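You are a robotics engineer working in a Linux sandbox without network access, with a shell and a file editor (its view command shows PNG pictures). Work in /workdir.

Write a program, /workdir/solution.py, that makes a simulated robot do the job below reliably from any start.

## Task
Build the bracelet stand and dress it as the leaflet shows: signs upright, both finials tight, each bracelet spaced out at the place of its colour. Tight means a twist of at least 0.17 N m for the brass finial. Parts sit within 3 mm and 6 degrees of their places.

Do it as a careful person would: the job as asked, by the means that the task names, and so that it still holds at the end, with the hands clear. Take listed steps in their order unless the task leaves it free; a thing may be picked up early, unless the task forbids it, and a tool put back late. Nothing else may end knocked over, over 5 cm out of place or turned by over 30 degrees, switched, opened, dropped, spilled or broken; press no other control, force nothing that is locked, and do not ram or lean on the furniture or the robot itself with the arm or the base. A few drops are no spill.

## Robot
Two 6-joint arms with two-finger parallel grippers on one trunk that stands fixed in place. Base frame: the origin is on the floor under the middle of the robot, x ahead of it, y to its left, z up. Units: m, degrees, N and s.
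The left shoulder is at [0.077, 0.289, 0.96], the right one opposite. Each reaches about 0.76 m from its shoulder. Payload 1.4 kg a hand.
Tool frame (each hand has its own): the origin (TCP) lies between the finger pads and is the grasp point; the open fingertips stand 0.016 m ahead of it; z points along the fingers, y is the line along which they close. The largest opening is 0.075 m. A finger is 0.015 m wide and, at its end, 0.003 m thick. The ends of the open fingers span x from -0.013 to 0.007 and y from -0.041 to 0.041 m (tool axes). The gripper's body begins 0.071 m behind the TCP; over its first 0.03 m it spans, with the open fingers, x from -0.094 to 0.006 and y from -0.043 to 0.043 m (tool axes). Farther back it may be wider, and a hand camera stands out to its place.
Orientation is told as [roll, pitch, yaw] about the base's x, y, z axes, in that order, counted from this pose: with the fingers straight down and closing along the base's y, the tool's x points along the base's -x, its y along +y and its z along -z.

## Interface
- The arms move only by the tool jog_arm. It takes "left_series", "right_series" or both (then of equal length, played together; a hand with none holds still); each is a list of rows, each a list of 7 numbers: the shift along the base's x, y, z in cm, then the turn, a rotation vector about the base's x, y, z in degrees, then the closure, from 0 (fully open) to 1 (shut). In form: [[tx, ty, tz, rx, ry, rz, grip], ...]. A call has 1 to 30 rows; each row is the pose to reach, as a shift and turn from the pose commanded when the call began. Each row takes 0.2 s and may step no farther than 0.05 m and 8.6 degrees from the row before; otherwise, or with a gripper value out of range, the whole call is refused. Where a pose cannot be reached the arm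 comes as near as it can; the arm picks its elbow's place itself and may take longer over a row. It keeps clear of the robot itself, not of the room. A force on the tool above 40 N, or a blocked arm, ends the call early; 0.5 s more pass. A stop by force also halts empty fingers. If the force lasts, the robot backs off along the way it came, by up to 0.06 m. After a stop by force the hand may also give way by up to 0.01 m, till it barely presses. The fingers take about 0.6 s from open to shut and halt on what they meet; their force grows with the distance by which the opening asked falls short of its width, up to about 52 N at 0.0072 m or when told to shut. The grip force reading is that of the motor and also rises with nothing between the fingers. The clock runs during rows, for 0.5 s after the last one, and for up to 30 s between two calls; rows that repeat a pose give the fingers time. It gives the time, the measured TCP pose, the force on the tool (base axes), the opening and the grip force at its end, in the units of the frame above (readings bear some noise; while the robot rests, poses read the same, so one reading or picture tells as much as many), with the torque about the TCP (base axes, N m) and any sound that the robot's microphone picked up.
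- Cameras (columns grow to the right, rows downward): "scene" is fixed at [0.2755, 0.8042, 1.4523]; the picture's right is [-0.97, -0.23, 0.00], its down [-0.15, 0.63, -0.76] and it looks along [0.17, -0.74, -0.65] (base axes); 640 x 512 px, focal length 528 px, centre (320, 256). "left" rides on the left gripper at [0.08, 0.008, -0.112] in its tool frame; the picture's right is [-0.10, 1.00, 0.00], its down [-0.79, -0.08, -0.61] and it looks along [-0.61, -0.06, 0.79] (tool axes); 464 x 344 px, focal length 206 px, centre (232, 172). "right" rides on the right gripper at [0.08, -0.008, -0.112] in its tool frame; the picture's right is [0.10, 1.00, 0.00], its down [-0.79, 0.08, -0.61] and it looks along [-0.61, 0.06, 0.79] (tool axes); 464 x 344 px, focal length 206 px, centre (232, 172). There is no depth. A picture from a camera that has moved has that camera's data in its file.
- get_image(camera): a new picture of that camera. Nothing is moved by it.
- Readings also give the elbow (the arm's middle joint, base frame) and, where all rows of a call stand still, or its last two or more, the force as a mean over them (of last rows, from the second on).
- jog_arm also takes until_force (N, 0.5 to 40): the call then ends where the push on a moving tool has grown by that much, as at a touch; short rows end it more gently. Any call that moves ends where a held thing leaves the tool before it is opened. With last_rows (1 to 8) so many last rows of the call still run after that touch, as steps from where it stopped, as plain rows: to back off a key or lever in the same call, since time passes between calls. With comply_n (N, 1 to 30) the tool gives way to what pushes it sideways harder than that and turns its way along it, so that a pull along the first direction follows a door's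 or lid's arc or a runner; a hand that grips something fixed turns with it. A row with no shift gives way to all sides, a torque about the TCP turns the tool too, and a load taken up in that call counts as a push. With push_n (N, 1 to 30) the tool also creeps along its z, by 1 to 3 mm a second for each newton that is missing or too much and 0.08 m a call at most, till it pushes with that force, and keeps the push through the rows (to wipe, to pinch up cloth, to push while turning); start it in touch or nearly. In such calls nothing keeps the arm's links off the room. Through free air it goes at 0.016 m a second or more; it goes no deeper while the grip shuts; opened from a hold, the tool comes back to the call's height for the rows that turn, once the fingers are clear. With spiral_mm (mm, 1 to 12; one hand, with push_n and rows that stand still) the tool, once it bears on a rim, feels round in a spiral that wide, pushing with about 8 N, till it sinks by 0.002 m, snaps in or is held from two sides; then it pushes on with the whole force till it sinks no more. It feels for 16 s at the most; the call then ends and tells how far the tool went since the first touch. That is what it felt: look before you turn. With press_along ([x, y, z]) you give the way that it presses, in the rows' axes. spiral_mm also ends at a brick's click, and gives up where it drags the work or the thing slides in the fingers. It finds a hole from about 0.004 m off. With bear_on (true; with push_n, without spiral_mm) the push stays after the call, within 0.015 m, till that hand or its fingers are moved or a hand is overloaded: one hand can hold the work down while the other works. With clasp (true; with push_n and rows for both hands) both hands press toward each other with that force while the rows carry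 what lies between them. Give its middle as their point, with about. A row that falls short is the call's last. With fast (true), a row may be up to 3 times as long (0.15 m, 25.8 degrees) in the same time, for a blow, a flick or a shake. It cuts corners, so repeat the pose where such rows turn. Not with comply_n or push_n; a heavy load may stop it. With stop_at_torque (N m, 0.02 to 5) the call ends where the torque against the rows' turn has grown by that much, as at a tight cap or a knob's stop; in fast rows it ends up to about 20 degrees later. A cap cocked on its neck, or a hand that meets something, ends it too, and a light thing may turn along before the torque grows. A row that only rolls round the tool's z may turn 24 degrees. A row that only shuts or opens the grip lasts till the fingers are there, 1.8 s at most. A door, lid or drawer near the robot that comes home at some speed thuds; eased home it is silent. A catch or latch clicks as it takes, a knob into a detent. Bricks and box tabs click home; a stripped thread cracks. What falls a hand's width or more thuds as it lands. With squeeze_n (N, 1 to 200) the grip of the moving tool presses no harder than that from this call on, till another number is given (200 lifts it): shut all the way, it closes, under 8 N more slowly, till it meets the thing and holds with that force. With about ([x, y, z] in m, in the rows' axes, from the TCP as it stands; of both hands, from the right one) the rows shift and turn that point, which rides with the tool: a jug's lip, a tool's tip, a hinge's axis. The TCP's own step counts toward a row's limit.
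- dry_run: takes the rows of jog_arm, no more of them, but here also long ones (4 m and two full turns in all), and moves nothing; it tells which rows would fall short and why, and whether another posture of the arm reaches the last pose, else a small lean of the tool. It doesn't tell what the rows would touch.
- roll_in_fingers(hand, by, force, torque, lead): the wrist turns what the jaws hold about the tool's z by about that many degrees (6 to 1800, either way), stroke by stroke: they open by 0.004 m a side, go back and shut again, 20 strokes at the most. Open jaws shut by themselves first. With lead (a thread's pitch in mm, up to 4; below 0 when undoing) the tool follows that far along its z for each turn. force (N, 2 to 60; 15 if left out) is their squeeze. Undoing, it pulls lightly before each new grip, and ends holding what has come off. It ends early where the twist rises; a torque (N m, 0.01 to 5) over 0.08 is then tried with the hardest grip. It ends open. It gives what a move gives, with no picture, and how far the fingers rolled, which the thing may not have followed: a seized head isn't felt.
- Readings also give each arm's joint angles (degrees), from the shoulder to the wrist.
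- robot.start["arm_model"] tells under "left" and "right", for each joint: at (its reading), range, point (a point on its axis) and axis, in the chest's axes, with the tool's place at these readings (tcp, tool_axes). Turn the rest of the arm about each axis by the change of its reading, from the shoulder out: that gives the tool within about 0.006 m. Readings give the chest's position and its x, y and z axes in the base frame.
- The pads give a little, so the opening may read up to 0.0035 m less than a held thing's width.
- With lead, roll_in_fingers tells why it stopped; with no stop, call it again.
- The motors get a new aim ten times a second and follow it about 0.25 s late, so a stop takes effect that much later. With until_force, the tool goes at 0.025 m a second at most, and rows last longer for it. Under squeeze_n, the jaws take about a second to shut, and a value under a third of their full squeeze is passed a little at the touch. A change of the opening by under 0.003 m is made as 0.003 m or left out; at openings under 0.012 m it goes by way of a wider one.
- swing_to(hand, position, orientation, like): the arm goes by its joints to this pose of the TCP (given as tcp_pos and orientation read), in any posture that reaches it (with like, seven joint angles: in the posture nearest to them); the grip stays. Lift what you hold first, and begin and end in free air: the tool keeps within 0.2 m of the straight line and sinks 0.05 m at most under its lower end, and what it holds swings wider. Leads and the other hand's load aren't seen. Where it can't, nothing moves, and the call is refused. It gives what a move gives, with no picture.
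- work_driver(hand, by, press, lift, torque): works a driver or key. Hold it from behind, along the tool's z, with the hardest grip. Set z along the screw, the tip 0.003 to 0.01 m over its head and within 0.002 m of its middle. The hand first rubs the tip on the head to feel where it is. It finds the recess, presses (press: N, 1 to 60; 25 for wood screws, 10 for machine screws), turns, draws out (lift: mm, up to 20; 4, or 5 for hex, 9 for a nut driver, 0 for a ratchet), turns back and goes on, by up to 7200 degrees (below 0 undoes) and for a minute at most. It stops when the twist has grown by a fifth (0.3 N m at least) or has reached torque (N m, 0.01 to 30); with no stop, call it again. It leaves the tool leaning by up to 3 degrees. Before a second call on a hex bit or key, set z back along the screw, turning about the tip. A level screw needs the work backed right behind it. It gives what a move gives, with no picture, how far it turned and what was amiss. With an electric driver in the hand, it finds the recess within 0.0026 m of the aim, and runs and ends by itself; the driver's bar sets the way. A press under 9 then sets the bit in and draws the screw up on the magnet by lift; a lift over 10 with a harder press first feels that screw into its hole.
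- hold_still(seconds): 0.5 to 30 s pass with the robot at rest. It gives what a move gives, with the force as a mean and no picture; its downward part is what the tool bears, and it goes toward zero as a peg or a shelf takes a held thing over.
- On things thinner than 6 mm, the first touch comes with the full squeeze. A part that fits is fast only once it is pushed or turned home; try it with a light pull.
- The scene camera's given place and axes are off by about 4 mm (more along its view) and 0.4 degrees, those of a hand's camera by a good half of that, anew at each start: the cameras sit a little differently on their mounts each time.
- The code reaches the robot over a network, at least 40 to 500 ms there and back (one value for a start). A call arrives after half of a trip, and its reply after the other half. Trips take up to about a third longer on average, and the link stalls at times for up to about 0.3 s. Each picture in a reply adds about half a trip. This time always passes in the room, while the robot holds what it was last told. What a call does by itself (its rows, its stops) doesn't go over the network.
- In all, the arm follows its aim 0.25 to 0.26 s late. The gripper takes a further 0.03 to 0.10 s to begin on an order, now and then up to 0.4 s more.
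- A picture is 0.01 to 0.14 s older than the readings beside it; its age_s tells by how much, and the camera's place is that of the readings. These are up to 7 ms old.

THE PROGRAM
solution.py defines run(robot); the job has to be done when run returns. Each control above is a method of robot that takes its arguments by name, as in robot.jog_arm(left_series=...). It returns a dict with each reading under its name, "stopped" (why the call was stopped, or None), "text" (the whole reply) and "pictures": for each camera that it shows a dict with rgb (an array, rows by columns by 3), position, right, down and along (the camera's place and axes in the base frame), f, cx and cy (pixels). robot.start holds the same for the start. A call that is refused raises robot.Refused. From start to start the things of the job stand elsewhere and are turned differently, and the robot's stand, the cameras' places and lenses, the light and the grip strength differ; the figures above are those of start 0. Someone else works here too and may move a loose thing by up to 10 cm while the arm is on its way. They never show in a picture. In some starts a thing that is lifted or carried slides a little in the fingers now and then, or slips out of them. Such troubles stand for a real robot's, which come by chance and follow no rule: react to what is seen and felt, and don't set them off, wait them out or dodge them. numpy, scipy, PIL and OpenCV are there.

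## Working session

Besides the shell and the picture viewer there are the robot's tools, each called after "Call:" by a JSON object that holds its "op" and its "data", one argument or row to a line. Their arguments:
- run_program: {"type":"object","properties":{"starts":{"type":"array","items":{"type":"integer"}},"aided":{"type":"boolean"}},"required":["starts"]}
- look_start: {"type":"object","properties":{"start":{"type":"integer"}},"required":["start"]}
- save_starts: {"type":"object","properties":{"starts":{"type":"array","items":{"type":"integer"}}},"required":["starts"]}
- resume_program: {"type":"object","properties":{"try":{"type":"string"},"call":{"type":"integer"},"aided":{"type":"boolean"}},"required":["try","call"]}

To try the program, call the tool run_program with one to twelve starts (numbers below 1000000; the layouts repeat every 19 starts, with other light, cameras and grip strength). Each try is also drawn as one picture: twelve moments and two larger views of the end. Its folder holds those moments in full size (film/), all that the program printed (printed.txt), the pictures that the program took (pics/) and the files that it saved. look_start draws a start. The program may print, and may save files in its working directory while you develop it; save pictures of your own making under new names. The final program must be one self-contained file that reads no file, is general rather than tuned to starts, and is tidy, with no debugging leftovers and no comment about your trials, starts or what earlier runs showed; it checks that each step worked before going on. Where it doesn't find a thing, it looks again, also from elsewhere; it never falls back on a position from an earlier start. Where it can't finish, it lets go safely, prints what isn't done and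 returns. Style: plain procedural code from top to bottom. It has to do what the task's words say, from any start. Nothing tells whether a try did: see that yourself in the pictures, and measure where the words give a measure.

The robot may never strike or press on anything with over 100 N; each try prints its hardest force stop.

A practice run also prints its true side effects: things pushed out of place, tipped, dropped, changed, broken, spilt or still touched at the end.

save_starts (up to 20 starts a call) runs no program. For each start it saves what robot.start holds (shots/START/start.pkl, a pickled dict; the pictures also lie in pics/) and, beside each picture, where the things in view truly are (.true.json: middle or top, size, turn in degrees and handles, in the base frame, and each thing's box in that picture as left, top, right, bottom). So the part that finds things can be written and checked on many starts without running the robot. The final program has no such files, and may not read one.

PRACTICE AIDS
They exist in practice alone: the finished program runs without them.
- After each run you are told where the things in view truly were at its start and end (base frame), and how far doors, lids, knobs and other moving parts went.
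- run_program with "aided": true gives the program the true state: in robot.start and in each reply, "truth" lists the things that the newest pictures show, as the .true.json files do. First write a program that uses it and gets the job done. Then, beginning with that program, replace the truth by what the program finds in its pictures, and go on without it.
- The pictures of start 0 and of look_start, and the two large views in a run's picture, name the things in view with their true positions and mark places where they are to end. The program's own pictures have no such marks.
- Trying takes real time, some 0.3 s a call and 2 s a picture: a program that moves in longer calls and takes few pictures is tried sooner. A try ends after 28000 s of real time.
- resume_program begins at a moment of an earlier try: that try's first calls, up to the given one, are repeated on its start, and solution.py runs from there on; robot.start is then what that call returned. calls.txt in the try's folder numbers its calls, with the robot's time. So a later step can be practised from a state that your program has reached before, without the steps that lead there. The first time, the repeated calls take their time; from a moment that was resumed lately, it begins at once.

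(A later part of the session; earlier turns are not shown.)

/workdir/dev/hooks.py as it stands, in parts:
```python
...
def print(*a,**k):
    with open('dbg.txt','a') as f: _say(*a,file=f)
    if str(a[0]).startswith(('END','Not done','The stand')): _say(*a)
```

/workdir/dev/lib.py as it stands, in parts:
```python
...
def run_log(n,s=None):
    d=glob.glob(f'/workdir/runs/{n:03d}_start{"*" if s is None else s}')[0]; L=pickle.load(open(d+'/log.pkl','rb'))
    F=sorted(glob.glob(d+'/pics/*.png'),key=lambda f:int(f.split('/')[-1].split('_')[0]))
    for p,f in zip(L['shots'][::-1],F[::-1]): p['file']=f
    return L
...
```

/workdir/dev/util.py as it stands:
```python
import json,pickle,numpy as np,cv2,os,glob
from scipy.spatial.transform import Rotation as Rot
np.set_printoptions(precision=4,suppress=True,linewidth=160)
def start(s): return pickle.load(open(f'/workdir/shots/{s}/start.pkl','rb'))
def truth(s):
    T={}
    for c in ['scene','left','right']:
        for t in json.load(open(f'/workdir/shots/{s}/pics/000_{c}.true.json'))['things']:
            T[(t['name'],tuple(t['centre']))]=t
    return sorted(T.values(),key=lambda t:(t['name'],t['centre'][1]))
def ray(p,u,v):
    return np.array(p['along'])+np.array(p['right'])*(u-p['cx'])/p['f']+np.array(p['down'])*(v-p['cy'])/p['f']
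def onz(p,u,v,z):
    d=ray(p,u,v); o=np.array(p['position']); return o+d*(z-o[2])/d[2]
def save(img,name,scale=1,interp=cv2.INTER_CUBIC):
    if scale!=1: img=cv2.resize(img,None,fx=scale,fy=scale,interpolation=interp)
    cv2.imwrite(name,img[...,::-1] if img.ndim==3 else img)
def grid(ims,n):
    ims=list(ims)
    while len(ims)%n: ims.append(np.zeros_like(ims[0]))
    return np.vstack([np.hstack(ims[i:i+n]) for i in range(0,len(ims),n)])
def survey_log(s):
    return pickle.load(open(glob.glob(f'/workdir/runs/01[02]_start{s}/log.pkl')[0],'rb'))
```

```bash
cd /workdir/runs/062_start74; sed -n 1,200p dbg.txt | cut -c1-200; cat printed.txt | cut -c1-300 | tail -30
```

```text
@ 0 step black sign call 148 shot 62 cpu 56
@ 1 face call 148 shot 62 cpu 56
  slide [0.5 0.1 -76.5] [0.472 0.000 0.000] {}
  base [-1.2 -0.5 0.0] 0.69
  at [0.7 -0.4 -0.3 -0.2 -0.1 -0.1] right 0.0635 45 45
  width 0.0632 0.0635
  lag [-4.5 7.4 -1.6 0.7 -0.1 0.4]
  lag [0.1 0.8 -1.1 0.7 0.1 -1.3]
  lag [0.8 -1.9 -0.7 0.3 0.3 -1.4]
  lag [0.8 -4.7 -2.1 -0.4 0.4 -1.7]
  base [1.7 2.3 -0.1] 0.81
  take black sign ('right', 6) [0.650 -0.196 0.773] tool z [0.501 0.004 -0.865]
  seen [0.4 -1.0 -0.2 0.0 -0.0 -0.5] 0.7524
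  seen [0.8 -0.9 -0.0 0.0 0.0 -0.1] 0.7879
  at [1.9 0.2 1.0 0.0 -0.3 -0.1]
  width 0.0528 0.054
  hold [0.3 -0.1 0.4 0.1 0.4 -0.2] 0.6486 0.4625 0.0528
@ 2 hover black sign call 175 shot 67 cpu 58
  hold [0.0 -0.0 0.0 -0.0 -0.0 0.0] 0.6563 0.6563 0.0528
  base [-0.1 0.6 -0.0 0.1 -0.1 -0.1] 0.9038 153
  ways [0.2 0.2 0.3 0.3]
  catch [1.000 -1.000] [-1.8 1.7 1.9]
     .. [-2.2 1.2 -3.0] [7.7 14.1 0.2]
     .. [0.9 -2.0 -6.2] [8.2 13.8 -0.1]
     .. [1.7 -1.9 -6.7] [8.0 0.1 0.0]
     .. [-0.3 -0.3 -13.9] [0.135 0.524 -0.143]
  sunk [-0.1 -0.3 -2.2 -0.1 0.4 0.0]
  base [0.2 0.3 -0.1 0.1 -0.1 -0.1] 0.9531 189
  CHECK black sign [0.252 -0.235 -0.484] 0.06981 0.7425
@ 3 step red sign call 186 shot 69 cpu 58
  take red sign ('right', 6) [0.570 -0.196 0.773] tool z [0.501 0.002 -0.866]
  seen [1.0 -0.2 -0.1 -0.0 0.0 -0.1] 0.6782
  seen [0.7 -0.7 -0.2 0.0 0.0 -0.2] 0.7007
  at [-0.3 0.7 0.4 0.2 0.0 0.1]
  width 0.0528 0.054
  hold [0.1 -0.1 0.3 0.1 0.3 -0.1] 0.7073 0.6259 0.0528
@ 4 hover red sign call 196 shot 72 cpu 59
  hold [-0.0 -0.0 0.0 -0.0 -0.0 0.0] 0.6468 0.6468 0.0528
  base [0.6 0.6 0.0 0.2 -0.1 0.1] 0.9603 148
  ways [1.5 1.0 1.7 1.1]
  catch [1.000 -1.000] [-2.3 1.9 2.5]
     .. [-1.5 2.5 -7.1] [7.8 14.0 0.1]
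     .. [-0.5 -1.8 -7.7] [7.8 14.0 -0.2]
     .. [0.5 -2.4 -6.4] [8.1 0.1 -0.0]
     .. [-1.1 -0.5 -11.3] [0.230 0.404 -0.013]
  sunk [-1.1 -0.5 -1.8 -0.0 -0.1 0.0]
  base [0.3 0.8 -0.1 0.1 -0.0 0.1] 0.9454 180
  CHECK red sign [-0.442 -0.366 -0.206] 0.1912 0.466
@ 5 step cream sign call 207 shot 74 cpu 59
  take cream sign ('right', 6) [0.611 -0.196 0.773] tool z [0.501 0.004 -0.865]
  seen [0.0 -0.5 0.0 0.0 0.0 0.2] 0.2547
  seen [0.3 -0.7 0.0 0.0 0.0 -0.3] 0.326
  at [0.1 -0.3 -0.8 -0.0 0.2 -0.2]
  width 0.0528 0.054
  hold [0.2 -0.0 0.3 0.1 0.3 -0.1] 0.3893 0.2882 0.0528
@ 6 hover cream sign call 217 shot 77 cpu 60
  hold [-0.0 -0.0 0.0 -0.0 -0.0 -0.0] 0.4666 0.4666 0.0528
  base [0.5 -0.5 -0.5 0.1 -0.0 -0.3] 0.8837 126
  ways [1.1 1.6 1.1 1.6]
  catch [-1.000 1.000] [-0.2 -3.7 1.1]
     .. [0.9 -3.3 -1.6] [-8.0 -14.1 0.1]
     .. [-2.6 2.4 -7.1] [-7.9 -13.7 -0.1]
     .. [-4.7 2.7 -9.7] [-7.8 0.7 0.5]
     .. [-3.8 1.0 -12.6] [-0.115 0.618 0.440]
  sunk [-2.2 0.6 -1.5 -0.1 0.5 0.2]
  base [-0.4 0.9 -0.6 0.1 -0.1 -0.1] 0.8966 142
  CHECK cream sign [-0.115 0.348 0.708] 0.02993 0.6012
@ 7 step tall post call 228 shot 79 cpu 60
@ 8 face call 228 shot 79 cpu 60
  slide [0.5 -0.0 -1.8] [0.404 0.000 0.000] {}
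  base [-0.417 -0.786 -0.239] 0.79
  at [-0.7 -1.3 -2.2 -0.2 0.3 0.0] right 0.0635 16 16
  width 0.0636 0.0635
  lag [0.7 1.1 -1.2 1.0 0.4 0.0]
  lag [1.3 1.3 -0.7 1.0 0.3 0.1]
  base [3.4 -0.0 -0.2] 0.77
  take tall post ('left', 6) [0.606 0.310 0.746] tool z [0.501 -0.007 -0.866]
  seen [-1.4 -0.2 -0.4 -0.1 -0.1 0.3] 0.6638
  seen [1.0 1.5 -0.3 -0.1 0.0 0.3] 0.6193
  at [1.4 -1.0 0.4 0.0 -0.1 -0.2]
  width 0.0192 0.02
  hold [-0.2 -0.1 -0.4 0.3 -0.2 -0.2] 0.5743 0.3513 0.0192
@ 9 hover tall post call 253 shot 84 cpu 62
  hold [0.0 -0.0 0.0 0.0 -0.0 0.0] 0.6131 0.6131 0.0192
  base [0.4 0.5 0.6 0.1 -0.2 0.1] 0.9362 44
  ways [0.1 inf 0.1 0.2]
  catch [-1.000 1.000] [0.1 -3.6 -0.2]
     .. [0.2 -2.3 -10.6] [-7.5 -7.3 -0.2]
     .. [-0.3 -0.0 -11.0] [-8.0 -7.9 -0.1]
     .. [-1.9 1.8 -9.7] [-7.5 0.2 -0.2]
     .. [-1.7 -0.2 -16.0] [0.246 0.890 0.246]
  sunk [-1.4 0.3 -1.4 -0.1 0.2 -0.1]
  base [1.2 0.2 0.5 0.0 -0.1 0.1] 0.8889 51
  CHECK tall post [-0.171 0.225 -0.699] 0.4358 0.6677
@ 10 step short post call 264 shot 86 cpu 62
  take short post ('left', 5) [0.605 0.250 0.746] tool z [0.343 -0.004 -0.939]
  seen [-0.4 0.2 -0.1 -0.1 -0.0 0.3] 0.5907
  seen [0.7 -0.2 -0.2 -0.1 0.0 0.3] 0.4974
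  at [1.8 -0.5 -0.3 -0.1 -0.3 -0.1]
  width 0.019 0.02
  hold [-0.2 -0.0 -0.9 0.1 -0.6 0.0] 0.637 0.4976 0.019
@ 11 hover short post call 275 shot 89 cpu 63
  hold [-0.0 0.0 -0.0 0.0 -0.0 -0.0] 0.6344 0.6344 0.019
  base [0.3 0.2 0.1 -0.0 0.1 0.0] 0.9647 82
  ways [inf inf 0.2 0.2]
  catch [-1.000 1.000] [3.0 -2.5 2.3]
     .. [1.9 0.2 -7.5] [-7.4 -7.5 0.0]
     .. [0.8 1.1 -7.9] [-7.9 -8.0 0.2]
     .. [-0.2 0.6 -6.1] [-7.9 -0.0 -0.4]
     .. [0.5 0.2 -12.4] [0.080 0.494 0.360]
  sunk [0.4 0.3 -0.5 0.4 0.4 -0.2]
  base [0.3 0.1 0.6 -0.1 -0.1 0.2] 0.9114 76
  CHECK short post [0.826 -0.259 0.579] 0.5928 0.6522
@ 12 step collar call 286 shot 91 cpu 63
  push collar 1 left [0.672 0.039] [0.034 0.126 0.000] [0.612 -0.354 -0.707]
  seen [-0.5 -0.3 0.5 0.0 -0.0 0.4] 0.6468
  pushing [0.1 -0.1 0.1 0.1 0.1 0.0]
  pushing [6.6 -2.1 8.4 -1.0 -2.0 -0.3]
  pushing [3.2 -8.0 7.3 -1.4 -1.7 -1.2]
  pushing [-3.1 0.3 -5.3 0.4 0.4 -0.0]
@ 13 step collar call 294 shot 92 cpu 68
collar: the left arm was stopped: stopped in row 11 (left hand): the held thing left the tool; the commanded pose is now the measured one
@ 14 step collar call 304 shot 96 cpu 70
     fits leaning 0.61 upright 0.60 upright 0.60 leaning 0.60
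  candidate collar 1 0.5996 upright [0.708 0.169 0.745] -> 0.5984 upright [0.708 0.169 0.745]
  FOUND collar 1 upright [0.708 0.169 0.745] axes x [0.974 -0.226 -0.002] z [0.002 -0.000 1.000]
  take collar 1 ('left', 10) [0.708 0.169 0.745] tool z [0.745 -0.173 -0.644]
  seen [0.8 -0.8 0.1 -0.0 -0.0 0.2] 0.667
  seen [0.1 -0.2 0.0 -0.0 -0.0 -0.9] 0.6222
  at [0.0 -1.0 -0.9 -0.0 0.2 -0.1]
  width 0.0388 0.04
  hold [-0.1 -0.0 1.5 0.0 8.6 -0.1] 0.4968 0.3707 0.0388
@ 15 hover collar call 327 shot 105 cpu 74
  hold [0.0 -0.0 -0.0 -0.0 -0.0 0.0] 0.6992 0.6992 0.0388
  base [0.0 0.0 0.0 0.0 0.0 0.0] 0 0
  mate [0.3 -1.4 -0.3 0.3 0.1 0.2] 0.5874
  ways [0.3 0.3 0.5 0.4]
  catch [1.000 -1.000] [4.0 -6.1 -3.5]
     .. [5.9 -4.8 -4.8] [8.5 8.9 0.2]
     .. [-12.2 9.2 -13.4] [8.5 9.8 0.4]
     .. [-12.3 9.6 -12.9] [8.4 1.4 0.7]
     .. [-8.6 4.6 -22.9] [-0.4 2.3 1.0]
  sunk [-0.3 1.9 -1.3 0.7 0.1 0.4]
  base [0.4 -1.6 0.8 -0.1 -0.0 -0.1] 0.7662 74
  mate [-0.1 -2.2 1.2 0.1 -0.1 -0.0] 0.5875
  CHECK collar 1 [-0.264 0.586 -0.294] 89.28 0.5877
@ 16 step collar call 339 shot 107 cpu 75
  take collar 2 ('left', 6) [0.553 0.323 0.744] tool z [0.472 -0.166 -0.866]
  seen [0.9 -1.2 0.0 0.0 -0.0 -1.0] 0.7486
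  seen [0.2 0.0 0.1 0.0 -0.0 -0.2] 0.7531
  at [0.4 1.1 0.5 -0.1 -0.3 0.2]
  width 0.0388 0.04
  hold [0.0 0.0 -0.0 0.0 0.0 0.0] 0.7344 0.7344 0.0388
@ 17 hover collar call 349 shot 110 cpu 75
  hold [-0.1 -0.0 0.4 0.0 0.4 -0.4] 0.662 0.645 0.0388
  base [0.6 -0.7 0.2 -0.2 -0.3 0.3] 0.8587 89
  mate [0.3 -0.8 0.3 -0.1 -0.2 0.3] -0.03274
  ways [0.2 0.2 0.2 0.2]
  catch [1.000 1.000] [2.1 3.7 0.3]
     .. [-2.1 -1.4 -13.6] [-10.3 10.2 0.3]
     .. [-22.2 -25.0 -21.2] [-13.6 12.9 0.1]
@ 18 hover collar call 355 shot 111 cpu 76
  hold [-0.0 -0.0 0.0 -0.0 0.0 0.0] 0.7405 0.7405 0.0388
  base [0.1 -0.7 -0.4 -0.2 -0.3 0.3] 0.8652 86
  mate [-0.0 0.5 -0.5 -0.5 -0.2 0.3] -0.02372
  ways [0.2 0.2 0.2 0.2]
  catch [1.000 -1.000] [1.4 -4.9 -2.2]
     .. [-4.1 -10.0 -15.2] [7.5 10.6 -0.2]
     .. [-19.6 2.9 -14.9] [8.1 11.9 0.3]
@ 19 hover collar call 363 shot 112 cpu 76
  hold [-0.0 -0.0 0.0 -0.0 0.0 0.0] 0.7738 0.7738 0.0388
  base [-0.0 -1.0 -0.2 -0.2 -0.2 0.2] 0.8778 87
  mate [0.2 0.3 -0.4 -0.6 -0.1 0.2] 0.06388
  ways [0.2 0.2 0.2 0.2]
  catch [-1.000 1.000] [-7.5 2.1 -0.5]
     .. [-10.3 -4.5 -13.2] [-10.5 -7.4 0.5]
     .. [-0.1 -19.3 -16.4] [-12.0 -7.1 0.3]
@ 20 hover collar call 371 shot 113 cpu 77
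  hold [-0.0 -0.0 0.0 0.0 0.0 0.0] 0.7813 0.7813 0.0388
  base [0.1 -0.8 -0.0 -0.3 -0.2 0.3] 0.8696 89
  mate [0.3 -0.7 -0.0 -0.2 -0.1 0.3] -0.03928
  ways [0.2 0.2 0.2 0.2]
  catch [-1.000 -1.000] [-5.9 -6.4 -1.0]
     .. [-11.7 -14.6 -12.8] [6.9 -7.2 -0.1]
     .. [2.3 5.9 -9.7] [9.4 -8.4 0.3]
     .. [6.4 14.3 -5.3] [11.0 -0.4 0.3]
@ 21 hover collar call 380 shot 114 cpu 77
  hold [-0.0 -0.0 0.0 0.0 -0.0 0.0] 0.7694 0.7694 0.0388
  base [0.8 -0.5 0.2 -0.3 -0.2 0.3] 0.8706 82
  mate [0.8 1.2 -0.1 -0.7 -0.1 0.4] 0.04845
  ways [0.2 0.2 0.2 0.2]
  catch [1.000 1.000] [1.6 3.5 -0.0]
     .. [-1.2 -0.0 -14.7] [-10.2 10.2 0.2]
     .. [-22.0 -26.0 -23.2] [-13.5 13.0 -0.0]
@ 22 hover collar call 386 shot 115 cpu 78
  hold [-0.0 -0.0 0.0 0.0 -0.0 -0.0] 0.742 0.742 0.0388
  base [-0.4 -1.2 -0.2 -0.2 -0.2 0.2] 0.8652 86
  mate [-0.4 0.8 -0.5 -0.8 -0.1 0.2] 0.04169
  ways [0.2 0.2 0.2 0.2]
  catch [1.000 -1.000] [2.5 -4.3 -0.9]
Not done: collar, bar, bar, finial, finial, yellow bracelet, teal bracelet, purple bracelet, orange bracelet, white bracelet, red bracelet, blue bracelet, green bracelet
END calls 1371 cpu 145
```

View /workdir/runs/062_start74/film.png

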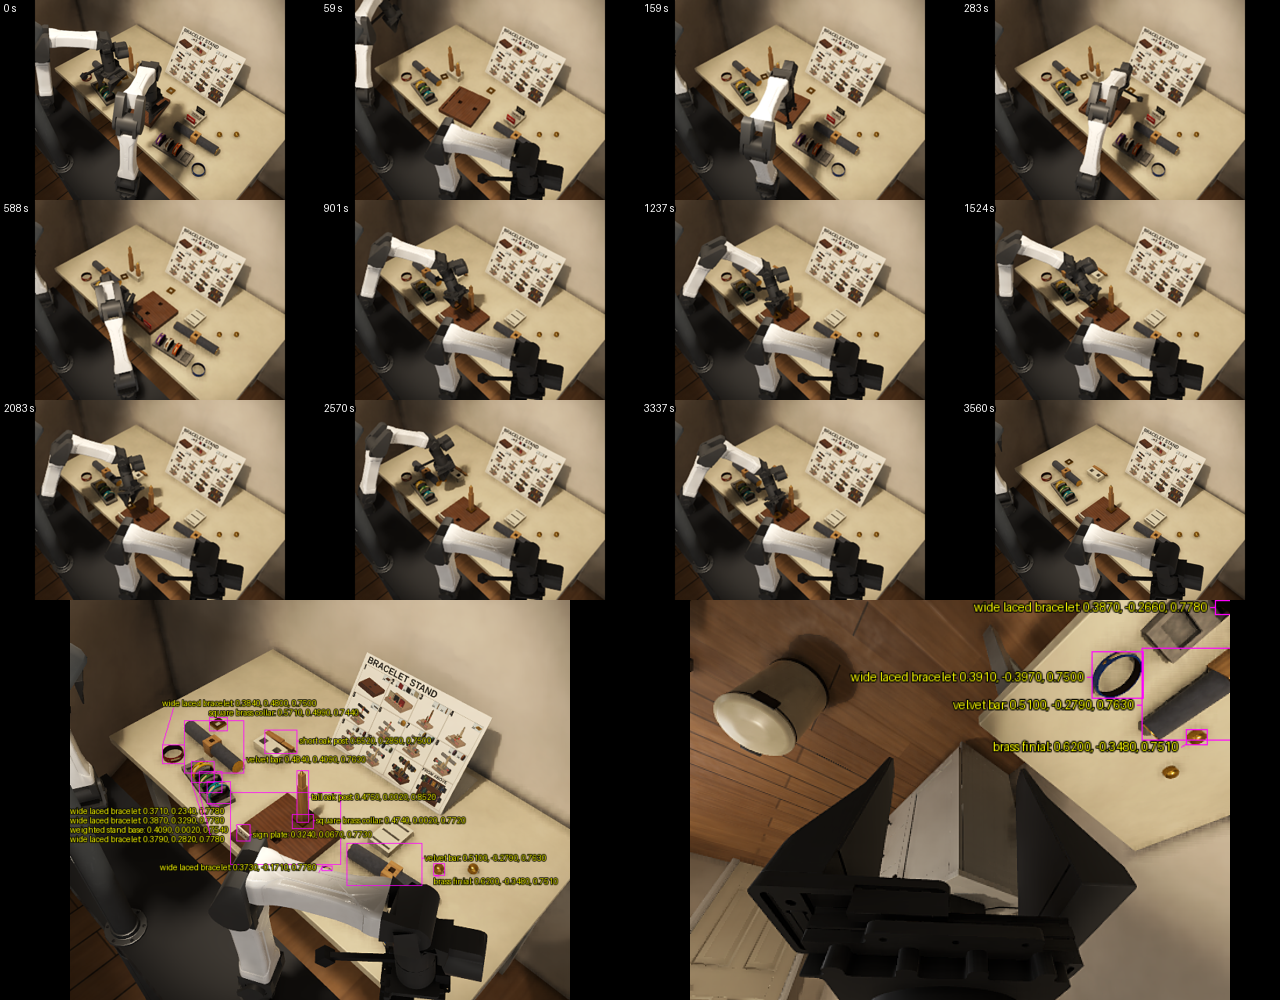

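```bash
cd /workdir/dev; export OMP_NUM_THREADS=1 OPENBLAS_NUM_THREADS=1; cat sh1.py; rm -f /tmp/o.png; python sh1.py 062:74 "list(range(89,111))" 2>&1 | tail -3; sed -n 280,345p ../runs/062_start74/calls.txt | cut -c1-170
```

```text
from lib import *
L=run_log(*map(int,sys.argv[1].split(':'))); ims=[]
idx=eval(sys.argv[2]) if len(sys.argv)>2 else range(len(L['shots']))
size=float(sys.argv[3]) if len(sys.argv)>3 else .06
for i in idx:
    p=L['shots'][i]; v=shot_view(p); h=p['cam']; T=v['eye']@inv(camera_on(h))
    items=[(t['kind'],T@p['hold'] if t['state']=='held' else t['pose']) for n,t in p['things'].items() if n not in('trunk','leaflet') and (t['state']=='held' or gap(t['pose'],T)[0]<.2)]
    im=np.ascontiguousarray(zoom(v,items if len(sys.argv)<5 else [],put(T,[[0,0,.02]])[0],size,330)); cv2.putText(im,str(i),(3,14),0,.5,(255,0,0)); ims.append(im)
save(grid(ims,4),'/tmp/o.png')
280 723.7 s jog_arm
281 726.8 s jog_arm
282 729.3 s jog_arm
283 730.6 s jog_arm
284 732.0 s jog_arm
285 734.9 s jog_arm
286 735.1 s get_image
287 740.3 s jog_arm
288 746.2 s jog_arm
289 751.3 s jog_arm
290 751.4 s get_image
291 753.9 s jog_arm
292 756.5 s jog_arm
293 763.1 s jog_arm
294 766.0 s jog_arm
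295 769.5 s jog_arm
296 769.6 s get_image
297 775.2 s jog_arm
298 775.4 s get_image
299 781.0 s jog_arm
300 781.1 s get_image
301 786.7 s jog_arm
302 786.9 s get_image
303 790.6 s jog_arm
304 791.5 s swing_to
305 794.4 s jog_arm
306 794.5 s get_image
307 799.1 s jog_arm
308 799.3 s get_image
309 805.1 s jog_arm
310 810.3 s jog_arm
311 810.5 s get_image
312 815.9 s jog_arm
313 816.1 s get_image
314 821.3 s jog_arm
315 821.4 s get_image
316 826.2 s jog_arm
317 826.3 s get_image
318 829.5 s jog_arm
319 832.4 s jog_arm
320 832.5 s get_image
321 835.1 s jog_arm
322 835.3 s get_image
323 837.7 s jog_arm
324 839.1 s jog_arm
325 841.6 s jog_arm
326 841.8 s get_image
327 848.6 s jog_arm
328 848.8 s get_image
329 852.3 s jog_arm
330 856.0 s jog_arm
331 858.5 s jog_arm
332 860.9 s jog_arm
333 863.4 s jog_arm
334 866.5 s jog_arm
335 872.4 s jog_arm
336 873.8 s jog_arm
337 875.3 s jog_arm
338 878.1 s jog_arm
339 878.3 s get_image
340 880.2 s jog_arm
341 885.3 s jog_arm
342 885.5 s get_image
343 888.0 s jog_arm
344 888.2 s get_image
345 890.6 s jog_arm
```

```bash
cd /workdir/dev; export OMP_NUM_THREADS=1 OPENBLAS_NUM_THREADS=1; python - <<'E'
from lib import *
L=run_log(62,74)
for i in range(283,306):
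    c=L['calls'][i]
    if c[0]!='pic': print(i,c[0],c[2]['left_width'],c[2]['left_tcp_pos'],c[2].get('stopped'))
E
cd /workdir/runs/062_start73; grep -n "step finial" dbg.txt | head -3; awk '/step finial/{f=1} f' dbg.txt | head -170 | cut -c1-190
```

```text
283 jog_arm 0.035 [0.3783, -0.0004, 0.8179] None
284 jog_arm 0.035 [0.3808, 0.0007, 0.8883] None
286 jog_arm 0.004 [0.3808, 0.0007, 0.8883] None
287 jog_arm 0.004 [0.5403, 0.0879, 1.0071] None
288 jog_arm 0.004 [0.6577, 0.0373, 0.7917] None
290 jog_arm 0.004 [0.6587, 0.0346, 0.7754] None
291 jog_arm 0.004 [0.6653, 0.0325, 0.7637] None
292 jog_arm 0.004 [0.6994, 0.1664, 0.7619] None
293 jog_arm 0.004 [0.6932, 0.1749, 0.7895] None
294 jog_arm 0.004 [0.5969, 0.1785, 0.9205] None
296 jog_arm 0.004 [0.596, 0.2814, 0.869] None
298 jog_arm 0.004 [0.6467, 0.2452, 0.9269] None
300 jog_arm 0.004 [0.6722, 0.1925, 0.8191] None
302 jog_arm 0.0 [0.6583, 0.1632, 0.8088] stopped in row 11 (left hand): the held thing left the tool; the commanded pose is now the measured one
303 swing_to 0.0 [0.6583, 0.1637, 0.8086] None
304 jog_arm 0.0 [0.5752, 0.1816, 0.9038] None
257:@ 25 step finial call 453 shot 123 cpu 78
281:@ 27 step finial call 490 shot 130 cpu 83
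310:@ 29 step finial call 545 shot 143 cpu 97
@ 25 step finial call 453 shot 123 cpu 78
  take finial 1 ('right', 4) [0.513 -0.290 0.751] tool z [0.173 -0.015 -0.985]
  seen [-0.1 -0.8 0.0 -0.0 -0.0 -0.0] 0.6062
  seen [0.1 -0.2 0.1 -0.0 -0.0 -0.1] 0.5729
  at [-10.7 0.8 -3.7 -1.8 1.4 0.6]
  width 0.0235 0.024
  hold [-0.2 0.0 -1.1 0.0 -0.2 -0.0] 0.3846 0.339 0.0235
@ 26 hover finial call 466 shot 126 cpu 82
  hold [0.0 -0.0 0.0 0.0 -0.0 0.0] 0.5508 0.5508 0.0235
  base [2.9 -1.8 -0.2 -0.1 0.0 -0.4] 0.6988 80
  mate [3.3 -0.0 0.2 -0.7 -0.1 0.2] 0.6925
  ways [1.6 inf inf inf]
  catch [1.000 1.000] [-6.7 13.9 -5.9]
     .. [-6.8 14.5 -6.9] [-12.7 11.8 1.5]
     .. [-12.9 10.1 -6.6] [-12.7 10.7 1.7]
  hold [0.0 -0.0 0.0 0.0 -0.0 0.0] 0.5593 0.5593 0.0235
  base [-0.0 0.2 -0.7 0.0 -0.0 -0.2] 0.7879 63
  mate [0.4 -0.1 -0.8 0.0 -0.2 -0.4] 0.7258
  pull [-4.3 0.7 0.6 -0.5 -2.1 1.0] 0.4737 0.7434
  sunk [-4.3 1.1 -1.0 -0.9 -2.9 1.5]
  tighten left [50.0 -1.7 -53.3 -105.0]
  base [1.0 -0.5 -0.3 0.0 -0.1 -0.0] 0.7778 42
  mate [-0.8 -0.8 -1.0 -0.6 -0.3 -0.4] 0.5778
finial: it isn't between the fingers
@ 27 step finial call 490 shot 130 cpu 83
  stayed finial 1 [-7.8 -5.3 -0.3 0.0 -0.0 0.0] 0.301
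     fits leaning 0.60 leaning 0.53 leaning 0.53 upright 0.45
  candidate finial 1 0.576 caught [0.342 0.012 0.771] -> 0.4464 upright [0.348 0.002 0.778]
     fits leaning 0.65 leaning 0.63 leaning 0.60 lying 0.50
  candidate finial 1 0.4948 lying [0.447 0.019 0.780] -> 0.4966 lying [0.446 0.019 0.780]
  FOUND finial 1 lying [0.446 0.019 0.780] axes x [-0.000 -0.000 -1.000] z [-0.999 -0.048 0.000]
  take finial 2 ('right', 4) [0.439 -0.400 0.751] tool z [0.166 -0.050 -0.985]
  seen [-0.6 -0.2 0.1 0.0 -0.0 -0.0] 0.5514
  seen [-0.6 -0.7 0.1 -0.0 -0.0 -0.0] 0.6557
  at [-0.4 0.3 -3.7 -1.9 -0.5 0.8]
  width 0.024 0.024
  hold [0.0 0.0 0.0 0.0 0.0 0.0] 0.5479 0.5479 0.024
@ 28 hover finial call 522 shot 139 cpu 96
  hold [0.0 0.0 0.0 0.0 -0.0 0.0] 0.4388 0.4388 0.024
  base [4.0 -1.3 -0.1 0.0 0.0 -0.4] 0.61 97
  mate [4.6 -1.3 -0.0 0.0 -0.0 -0.4] 0.2212
  ways [1.5 inf 1.5 inf]
  catch [1.000 1.000] [-36.0 2.7 -9.5]
     .. [-36.3 3.0 -11.3] [-14.7 19.1 0.9]
  hold [0.0 0.0 0.0 0.0 -0.0 0.0] 0.4171 0.4171 0.024
  base [0.9 2.8 -0.6 0.1 0.1 -0.2] 0.74 47
  mate [1.0 3.0 -0.6 0.1 0.2 -0.3] 0.2817
  pull [-5.2 -6.1 -1.6 -1.9 -0.8 1.0] 0.2863 0.2831
  sunk [-4.1 -10.6 -4.7 -3.9 -1.7 1.4]
  tighten left [50.0 -1.7 -53.3 -105.0]
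  base [2.2 0.1 -0.0 -0.0 -0.1 0.2] 0.8043 43
  mate [3.0 0.4 -0.1 -1.0 -0.0 2.0] 0.6737
finial: it isn't between the fingers
@ 29 step finial call 545 shot 143 cpu 97
  stayed finial 2 [-2.8 -4.1 0.0 -0.0 0.0 -0.0] 0.2547
     fits leaning 0.57 upturned 0.53 upturned 0.52 upright 0.52
  candidate finial 2 0.5277 upturned [0.334 -0.057 0.780] -> 0.5294 upturned [0.334 -0.057 0.780]
  FOUND finial 2 upturned [0.334 -0.057 0.780] axes x [-0.998 0.057 -0.000] z [0.000 -0.000 -1.000]
finial: the finial 1 is out of reach
@ 30 step finial call 563 shot 149 cpu 150
     fits leaning 0.55 leaning 0.50 upturned 0.44 upright 0.43
  candidate finial 1 0.4603 upturned [0.316 -0.000 0.780] -> 0.5535 leaning [0.314 -0.003 0.780]
  FOUND finial 1 leaning [0.314 -0.003 0.780] axes x [-0.835 0.547 0.060] z [-0.280 -0.327 -0.903]
finial: the finial 1 is out of reach
@ 31 step finial call 574 shot 152 cpu 175
     fits leaning 0.61 upturned 0.58 leaning 0.53 leaning 0.50
  candidate finial 1 0.3621 lying [0.345 -0.059 0.780] -> 0.5829 upturned [0.334 -0.056 0.780]
  FOUND finial 1 upturned [0.334 -0.056 0.780] axes x [-0.999 -0.052 -0.000] z [0.000 0.000 -1.000]
finial: the finial 1 is out of reach
@ 32 step finial call 582 shot 155 cpu 185
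     fits leaning 0.61 leaning 0.59 upturned 0.59 caught 0.58
  candidate finial 1 0.5774 caught [0.334 -0.057 0.781] -> 0.5269 upturned [0.334 -0.057 0.780]
  FOUND finial 1 upturned [0.334 -0.057 0.780] axes x [-1.000 0.014 -0.000] z [0.000 0.000 -1.000]
finial: the finial 1 is out of reach
@ 33 step finial call 588 shot 158 cpu 193
     fits leaning 0.63 leaning 0.62 upturned 0.61 upturned 0.60
  candidate finial 1 0.5875 caught [0.335 -0.056 0.777] -> 0.4889 upturned [0.334 -0.057 0.780]
  FOUND finial 1 upturned [0.334 -0.057 0.780] axes x [-0.985 0.174 -0.000] z [0.000 -0.000 -1.000]
finial: the finial 1 is out of reach
@ 34 step finial call 595 shot 161 cpu 201
     fits caught 0.59 upturned 0.59 upturned 0.58 leaning 0.51
  candidate finial 1 0.5942 caught [0.334 -0.057 0.780] -> 0.4068 upturned [0.334 -0.057 0.780]
     fits leaning 0.56 leaning 0.52 lying 0.49 upturned 0.44
  candidate finial 1 0.4863 lying [0.356 0.005 0.780] -> 0.4912 lying [0.356 0.002 0.780]
  FOUND finial 1 lying [0.356 0.002 0.780] axes x [-0.000 -0.000 -1.000] z [-1.000 0.025 0.000]
finial: the finial 1 is out of reach
@ 35 step finial call 602 shot 164 cpu 252
     fits leaning 0.67 leaning 0.60 leaning 0.58 upright 0.51
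  candidate finial 1 0.4409 caught [0.357 0.002 0.778] -> 0.5131 upright [0.346 0.010 0.778]
  FOUND finial 1 upright [0.346 0.010 0.778] axes x [0.996 -0.090 -0.000] z [0.000 -0.000 1.000]
finial: the finial 1 is out of reach
@ 36 step finial call 613 shot 167 cpu 304
     fits upturned 0.63 leaning 0.57 leaning 0.55 lying 0.53
  candidate finial 1 0.6237 upturned [0.377 0.088 0.780] -> 0.6345 upturned [0.377 0.088 0.780]
  FOUND finial 1 upturned [0.377 0.088 0.780] axes x [-0.997 -0.071 -0.000] z [0.000 -0.000 -1.000]
finial: the finial 1 is out of reach
@ 37 step finial call 622 shot 170 cpu 344
     fits leaning 0.58 upturned 0.45 upturned 0.45 leaning 0.45
  candidate finial 1 0.4722 upturned [0.436 0.018 0.780] -> 0.3892 upturned [0.435 0.016 0.780]
     fits leaning 0.46 leaning 0.45 leaning 0.40 lying 0.37
  candidate finial 1 0.3672 upturned [0.333 0.020 0.780] -> 0.3666 lying [0.334 0.015 0.780]
     fits leaning 0.40 leaning 0.21 leaning 0.16 lying 0.02
  candidate finial 1 0.3 leaning [0.512 0.016 0.759] -> 0.02357 lying [0.479 -0.003 0.752]
     fits leaning 0.17 leaning 0.16 leaning 0.11 upright 0.09
  candidate finial 1 0.3 leaning [0.236 0.480 0.759] -> 0.09284 upright [0.219 0.486 0.750]
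     fits leaning 0.16 leaning 0.16 leaning 0.06 lying -0.03
  candidate finial 1 0.3 leaning [0.520 0.096 0.759] -> -0.02968 lying [0.485 0.098 0.752]
  FOUND finial 1 upturned [0.435 0.016 0.780] axes x [-0.987 -0.161 -0.000] z [0.000 0.000 -1.000]
finial: the finial 1 is out of reach
@ 38 step finial call 716 shot 208 cpu 412
     fits leaning 0.73 leaning 0.69 leaning 0.62 upturned 0.58
  candidate finial 1 0.5659 upright [0.449 0.003 0.778] -> 0.4562 upturned [0.441 0.011 0.780]
     fits leaning 0.47 leaning 0.43 upturned 0.41 lying 0.38
  candidate finial 1 0.4155 upturned [0.366 0.047 0.780] -> 0.4135 upturned [0.366 0.048 0.780]
     fits leaning 0.45 leaning 0.35 upright 0.34 leaning 0.33
  candidate finial 1 0.2924 upturned [0.332 -0.015 0.780] -> 0.3391 upright [0.333 -0.019 0.778]
     fits leaning 0.38 leaning 0.24 leaning 0.16 lying -0.02
  candidate finial 1 0.3 leaning [0.516 0.020 0.759] -> -0.01929 lying [0.478 0.001 0.752]
     fits leaning 0.32 leaning 0.29 leaning 0.01 lying -0.05
  candidate finial 1 0.3 leaning [0.520 0.104 0.759] -> -0.04515 lying [0.483 0.084 0.752]
     fits leaning 0.13 leaning 0.12 leaning 0.09 upright 0.07
  candidate finial 1 0.3 leaning [0.236 0.480 0.759] -> 0 leaning [0.236 0.480 0.759]
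  FOUND finial 1 upturned [0.441 0.011 0.780] axes x [-0.997 0.083 -0.000] z [0.000 0.000 -1.000]
finial: the finial 1 is out of reach
@ 39 step finial call 812 shot 246 cpu 487
     fits leaning 0.72 leaning 0.64 caught 0.60 upturned 0.56
  candidate finial 1 0.5969 caught [0.440 0.010 0.777] -> 0.3783 upturned [0.441 0.011 0.780]
     fits leaning 0.61 leaning 0.60 leaning 0.56 upturned 0.52
  candidate finial 1 0.4498 upturned [0.336 0.005 0.780] -> 0.5173 upturned [0.334 0.002 0.780]
  FOUND finial 1 upturned [0.334 0.002 0.780] axes x [-0.986 -0.166 0.000] z [-0.000 -0.000 -1.000]
finial: the finial 1 is out of reach
@ 40 step finial call 823 shot 249 cpu 539
     fits upturned 0.59 leaning 0.58 leaning 0.57 lying 0.53
  candidate finial 1 0.5941 upturned [0.383 0.090 0.780] -> 0.5263 upturned [0.383 0.090 0.780]
  FOUND finial 1 upturned [0.383 0.090 0.780] axes x [-0.999 0.051 0.000] z [-0.000 -0.000 -1.000]
finial: the finial 1 is out of reach
@ 41 step finial call 832 shot 252 cpu 582
     fits leaning 0.60 leaning 0.59 leaning 0.54 upturned 0.44
  candidate finial 1 0.4553 upturned [0.432 0.001 0.780] -> 0.4353 upturned [0.432 0.002 0.780]
     fits leaning 0.63 leaning 0.53 leaning 0.48 upright 0.47
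  candidate finial 1 0.3766 lying [0.453 0.018 0.780] -> 0.292 upright [0.442 0.019 0.778]
     fits leaning 0.58 leaning 0.54 leaning 0.47 upright 0.38
  candidate finial 1 0.3223 upturned [0.335 0.000 0.780] -> 0.3222 upright [0.335 0.003 0.778]
     fits leaning 0.32 leaning 0.16 leaning 0.12 lying -0.06
  candidate finial 1 0.3 leaning [0.516 0.016 0.759] -> -0.05975 lying [0.483 0.003 0.752]
     fits leaning 0.38 leaning 0.15 leaning 0.01 lying -0.05
  candidate finial 1 0.3 leaning [0.520 0.104 0.759] -> -0.04931 lying [0.482 0.091 0.752]
     fits leaning 0.12 leaning 0.12 leaning 0.09 upright 0.07
  candidate finial 1 0.3 leaning [0.236 0.480 0.759] -> 0 leaning [0.236 0.480 0.759]
  FOUND finial 1 upturned [0.432 0.002 0.780] axes x [-0.982 -0.189 -0.000] z [0.000 -0.000 -1.000]
finial: the finial 1 is out of reach
@ 42 step finial call 929 shot 290 cpu 656
     fits leaning 0.75 leaning 0.67 leaning 0.60 caught 0.57
  candidate finial 1 0.5743 caught [0.434 0.003 0.767] -> 0.5743 caught [0.434 0.003 0.767]
  FOUND finial 1 caught [0.434 0.003 0.767] axes x [-0.996 -0.092 0.000] z [0.003 -0.035 -0.999]
finial: the finial 1 is out of reach
Not done: finial, finial, yellow bracelet, teal bracelet, purple bracelet, orange bracelet, white bracelet, red bracelet, blue bracelet, green bracelet
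END calls 942 cpu 706
```

```bash
cd /workdir/runs/062_start73; sed -n 185,262p dbg.txt | cut -c1-170; cat printed.txt; cd /workdir/dev;  export OMP_NUM_THREADS=1 OPENBLAS_NUM_THREADS=1; python - <<'E'
from lib import *
L=run_log(62,73)
for i in range(448,492):
    c=L['calls'][i]
    if c[0]!='pic': print(i,c[0],c[2]['right_width'],c[2]['right_tcp_pos'],c[2]['right_wrist_force'],c[2]['right_joint angles'],c[2].get('stopped'), [k for k in c[2] if 'sound' in k or 'reach' in k])
E
```

```text
@ 18 step bar call 366 shot 107 cpu 72
  take bar 1 ('right', 6) [0.586 -0.380 0.763] tool z [0.031 -0.502 -0.864]
  seen [8.1 -2.2 0.6 0.0 0.0 0.3] 0.6476
  seen [-1.8 0.2 0.5 0.1 -0.0 -0.3] 0.662
  at [6.4 -1.3 9.6 0.1 -1.3 -0.1]
  width 0.0457 0.046
  hold [0.6 -0.1 1.7 0.0 0.2 -0.4] 0.5202 0.2975 0.0457
@ 19 hover bar call 380 shot 110 cpu 74
  hold [0.6 0.1 0.0 0.0 -0.1 -0.1] 0.5753 0.5717 0.0457
  base [0.2 0.8 0.1 0.0 0.0 0.0] 0.9167 33
  mate [0.2 0.8 0.1 0.0 0.0 0.0] 0
  ways [0.2 0.2 0.2 0.2]
  catch [1.000 -1.000] [11.6 -6.9 -3.5]
     .. [12.2 -6.7 -4.4] [4.0 5.3 -0.2]
     .. [3.5 4.0 -4.2] [3.4 4.6 -0.1]
     .. [4.6 5.7 -1.7] [2.7 -2.7 0.2]
     .. [10.7 -2.6 -0.3] [-5.0 -3.0 -0.3]
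@ 20 hover bar call 390 shot 111 cpu 74
  hold [0.2 0.1 -0.7 -0.0 2.8 0.5] 0.4686 0.3921 0.0457
  base [0.1 -0.9 0.5 -0.0 0.0 -0.2] 0.8529 31
  mate [0.1 -0.9 0.5 -0.0 0.0 -0.2] 0
  ways [0.2 0.2 0.3 0.2]
  catch [1.000 1.000] [8.1 -0.1 -9.1]
     .. [9.2 -0.5 -11.1] [-13.3 7.2 -0.5]
     .. [2.0 -6.4 -12.3] [-12.0 6.3 -0.1]
     .. [-0.6 -5.6 -11.7] [-12.1 -1.4 -0.3]
     .. [-2.1 1.3 -26.3] [-4.0 0.1 -0.2]
  sunk [-2.5 3.4 -3.3 1.0 -3.5 -0.0]
  base [0.2 0.1 0.4 -0.0 -0.0 -0.0] 0.871 59
  mate [0.9 -0.4 0.2 0.2 0.2 -0.0] 0.6441
  CHECK bar 1 [0.204 -0.231 0.315] 0.3852 0.7267
@ 21 step bar call 402 shot 113 cpu 75
  park bar 2 left 49 upright [0.583 0.475]
  take bar 2 ('left', 49) [0.622 0.034 0.763] tool z [0.312 -0.422 -0.851]
  seen [0.2 0.2 -0.1 0.1 0.0 0.2] 0.6588
  seen [-0.7 -0.2 -0.2 0.0 0.0 -0.1] 0.6679
  at [3.3 -3.1 1.1 -0.3 -0.6 -0.1]
  width 0.0445 0.044
  hold [-0.4 0.1 -1.1 0.1 0.0 1.2] 0.4986 0.19 0.0445
  hold [-0.0 0.0 -0.0 -0.0 -0.0 0.0] 0.6417 0.6417 0.0445
  down [2.0 -0.6 1.6 -0.1 0.1 -0.1]
@ 22 step bar call 420 shot 117 cpu 77
  take bar 2 ('left', 6) [0.585 0.474 0.763] tool z [0.433 -0.250 -0.866]
  seen [1.0 -0.1 -0.0 0.0 0.0 -0.3] 0.6046
  seen [0.0 -0.0 -0.1 0.0 0.1 -0.0] 0.698
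  at [1.5 -0.4 0.2 0.0 -0.0 -0.0]
  width 0.0457 0.046
  hold [-0.3 -0.1 -2.2 0.0 -0.1 -0.1] 0.5623 0.2243 0.0457
@ 23 hover bar call 431 shot 120 cpu 78
  hold [-0.0 -0.0 -0.0 -0.0 -0.0 -0.0] 0.5751 0.5751 0.0457
  base [0.0 0.0 0.0 0.0 0.0 0.0] 0 0
  mate [0.0 0.0 0.0 0.0 0.0 0.0] 0
  ways [inf 0.2 0.5 0.2]
  catch [1.000 -1.000] [6.4 -7.3 1.9]
     .. [7.1 -6.7 0.9] [8.3 7.9 0.2]
     .. [-9.6 11.6 1.5] [8.2 7.6 -0.1]
     .. [-13.1 13.1 2.2] [8.7 0.5 0.3]
     .. [-2.0 7.1 1.5] [1.8 -0.2 -0.0]
@ 24 hover bar call 441 shot 121 cpu 78
  hold [-0.0 -0.0 -0.0 -0.0 -0.0 -0.0] 0.5801 0.5801 0.0457
  base [0.0 0.0 0.0 0.0 0.0 0.0] 0 0
  mate [0.0 0.0 0.0 0.0 0.0 0.0] 0
  ways [inf 0.2 0.5 0.2]
  catch [-1.000 -1.000] [-7.1 -7.0 0.7]
     .. [-4.0 -5.8 -0.4] [8.6 -8.4 -0.2]
     .. [11.6 10.5 -6.8] [7.9 -7.8 -0.2]
     .. [11.6 13.0 -6.6] [7.8 0.1 0.0]
     .. [0.4 -0.0 -26.9] [-2.0 2.2 -0.3]
  sunk [-1.3 -1.0 0.5 0.3 0.0 -0.1]
  base [0.5 -0.7 0.2 -0.0 -0.0 -0.0] 0.6667 6
  mate [-0.1 0.3 0.0 -0.3 -0.2 -0.0] 0.466
  CHECK bar 2 [0.199 0.132 0.431] 0.7447 0.6955
@ 25 step finial call 453 shot 123 cpu 78
  take finial 1 ('right', 4) [0.513 -0.290 0.751] tool z [0.173 -0.015 -0.985]
  seen [-0.1 -0.8 0.0 -0.0 -0.0 -0.0] 0.6062
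  seen [0.1 -0.2 0.1 -0.0 -0.0 -0.1] 0.5729
  at [-10.7 0.8 -3.7 -1.8 1.4 0.6]
  width 0.0235 0.024
Not done: finial, finial, yellow bracelet, teal bracelet, purple bracelet, orange bracelet, white bracelet, red bracelet, blue bracelet, green bracelet
END calls 942 cpu 706
448 jog_arm 0.0617 [0.1612, -0.5197, 1.0278] [0.7, -1.7, 0.7] [-63.0, -5.1, 0.0, 97.7, 77.7, 90.8, -9.2] None []
449 jog_arm 0.0617 [0.1612, -0.5197, 1.0278] [-0.1, -0.8, -0.2] [-63.0, -5.1, 0.0, 97.7, 77.7, 90.8, -9.2] None []
450 jog_arm 0.0617 [0.1612, -0.5197, 1.0278] [0.9, -1.1, 0.4] [-63.0, -5.1, 0.0, 97.7, 77.7, 90.8, -9.2] None []
451 jog_arm 0.0617 [0.1612, -0.5197, 1.0279] [0.5, -0.4, -0.1] [-63.0, -5.1, 0.0, 97.7, 77.7, 90.8, -9.2] None []
453 jog_arm 0.0617 [0.1612, -0.5196, 1.0279] [-0.5, -0.3, 0.1] [-63.0, -5.1, 0.0, 97.7, 77.7, 90.8, -9.2] None []
454 jog_arm 0.0617 [0.1611, -0.5196, 1.0279] [1.4, -1.4, 1.3] [-63.0, -5.1, 0.0, 97.7, 77.7, 90.8, -9.2] None []
455 jog_arm 0.0437 [0.1612, -0.5196, 1.0279] [0.3, -1.1, -0.2] [-63.0, -5.1, 0.0, 97.7, 77.7, 90.8, -9.2] None []
456 jog_arm 0.0437 [0.5029, -0.2793, 0.8084] [-0.2, -1.2, 0.1] [2.7, 43.3, 0.0, 83.8, 40.1, 91.7, 5.9] None []
458 jog_arm 0.0437 [0.5103, -0.281, 0.7667] [1.2, 0.0, -0.2] [2.6, 49.2, 0.0, 83.3, 34.8, 92.2, 5.9] None []
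460 jog_arm 0.0437 [0.5125, -0.2815, 0.7583] [-2.8, 0.0, 6.9] [2.5, 51.2, 0.0, 81.7, 35.1, 92.0, 5.9] None []
461 jog_arm 0.0235 [0.5146, -0.2778, 0.7582] [3.5, -0.3, 8.1] [2.6, 51.2, 0.0, 81.8, 34.5, 91.1, 6.0] None []
462 jog_arm 0.0235 [0.5051, -0.2821, 0.7738] [5.2, -0.1, -0.6] [3.1, 48.5, 0.0, 83.0, 37.2, 93.6, 6.0] None []
464 jog_arm 0.0235 [0.3328, -0.0712, 1.0087] [2.6, 2.8, 1.0] [41.0, 15.0, 0.0, 80.3, 70.2, 90.5, -6.7] None []
465 jog_arm 0.0235 [0.3278, 0.0172, 0.8847] [-1.4, -0.5, 2.7] [50.4, 31.7, 0.0, 84.9, 50.8, 88.6, -10.6] None []
467 jog_arm 0.0235 [0.3293, 0.0178, 0.8845] [-0.4, 1.6, 5.7] [50.3, 32.5, 0.0, 83.5, 51.9, 88.6, -11.1] None []
468 jog_arm 0.0235 [0.327, 0.0252, 0.887] [-2.3, -1.4, 5.3] [56.0, 43.2, 0.0, 66.9, 67.2, 101.7, -7.3] None []
469 jog_arm 0.0235 [0.3265, 0.0254, 0.886] [-1.0, 0.5, 10.5] [56.0, 43.3, 0.0, 67.0, 67.1, 101.6, -7.3] None []
470 jog_arm 0.0235 [0.3283, 0.0169, 0.8861] [-4.2, -1.3, 7.7] [55.1, 40.6, 0.0, 71.4, 64.3, 101.4, -8.2] None []
471 jog_arm 0.0235 [0.3233, 0.0204, 0.8864] [4.5, 7.3, 10.6] [57.0, 39.3, 0.0, 73.9, 62.0, 104.0, -8.0] None []
473 jog_arm 0.0235 [0.3187, 0.0211, 0.887] [3.3, 3.3, 5.2] [58.4, 38.0, 0.0, 76.2, 60.3, 106.1, -7.8] None []
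475 jog_arm 0.0235 [0.3186, 0.0215, 0.8853] [2.8, 5.4, 13.4] [58.8, 38.1, 0.0, 76.7, 59.8, 107.0, -7.7] None []
476 jog_arm 0.0235 [0.317, 0.0222, 0.886] [2.2, 6.2, 10.4] [60.6, 37.3, 0.0, 78.7, 58.0, 111.1, -7.6] None []
477 jog_arm 0.0394 [0.3148, 0.0221, 0.8765] [0.4, 0.4, 2.8] [60.6, 37.3, 0.0, 80.7, 55.7, 110.7, -7.6] None []
478 jog_arm 0.0394 [0.3056, 0.0055, 0.9232] [-0.9, -3.4, -1.5] [61.6, 31.5, 0.0, 80.1, 63.0, 113.2, -7.5] None []
479 jog_arm 0.0394 [0.2754, -0.4761, 1.0053] [5.7, -3.1, 4.0] [-33.7, 2.6, 0.0, 95.8, 72.7, 96.9, -8.9] None []
480 jog_arm 0.0394 [0.161, -0.5191, 1.0275] [0.2, 0.8, -0.9] [-62.8, -5.2, 0.0, 97.8, 77.7, 90.9, -9.7] None []
481 jog_arm 0.0394 [0.1611, -0.5191, 1.0275] [0.7, -0.2, 0.1] [-62.8, -5.2, 0.0, 97.8, 77.7, 90.9, -9.6] None []
482 jog_arm 0.0394 [0.161, -0.5192, 1.0276] [0.5, -0.1, -1.7] [-62.8, -5.2, 0.0, 97.8, 77.7, 90.9, -9.6] None []
483 jog_arm 0.0394 [0.161, -0.5192, 1.0276] [0.7, -0.3, -0.1] [-62.8, -5.2, 0.0, 97.8, 77.7, 90.9, -9.6] None []
485 jog_arm 0.0394 [0.161, -0.5193, 1.0277] [-1.2, 1.1, -0.8] [-62.8, -5.2, 0.0, 97.8, 77.7, 90.9, -9.6] None []
486 jog_arm 0.0394 [0.161, -0.5193, 1.0277] [-0.8, -0.3, -1.3] [-62.9, -5.2, 0.0, 97.8, 77.7, 90.9, -9.6] None []
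487 jog_arm 0.0394 [0.161, -0.5193, 1.0277] [-0.3, -0.3, 0.1] [-62.9, -5.2, 0.0, 97.8, 77.7, 90.9, -9.5] None []
488 jog_arm 0.0394 [0.161, -0.5193, 1.0277] [-0.8, -0.4, 0.0] [-62.9, -5.2, 0.0, 97.8, 77.7, 90.9, -9.5] None []
489 jog_arm 0.0394 [0.161, -0.5193, 1.0278] [0.4, -0.3, -1.3] [-62.9, -5.2, 0.0, 97.8, 77.7, 90.9, -9.5] None []
490 jog_arm 0.0394 [0.1619, -0.52, 1.0274] [1.7, -2.2, 0.1] [-62.9, -5.1, 0.0, 97.7, 77.6, 90.9, -8.9] None []
491 jog_arm 0.0394 [0.1618, -0.52, 1.0274] [0.5, -1.1, 1.7] [-62.9, -5.1, 0.0, 97.7, 77.6, 90.9, -8.9] None []
```

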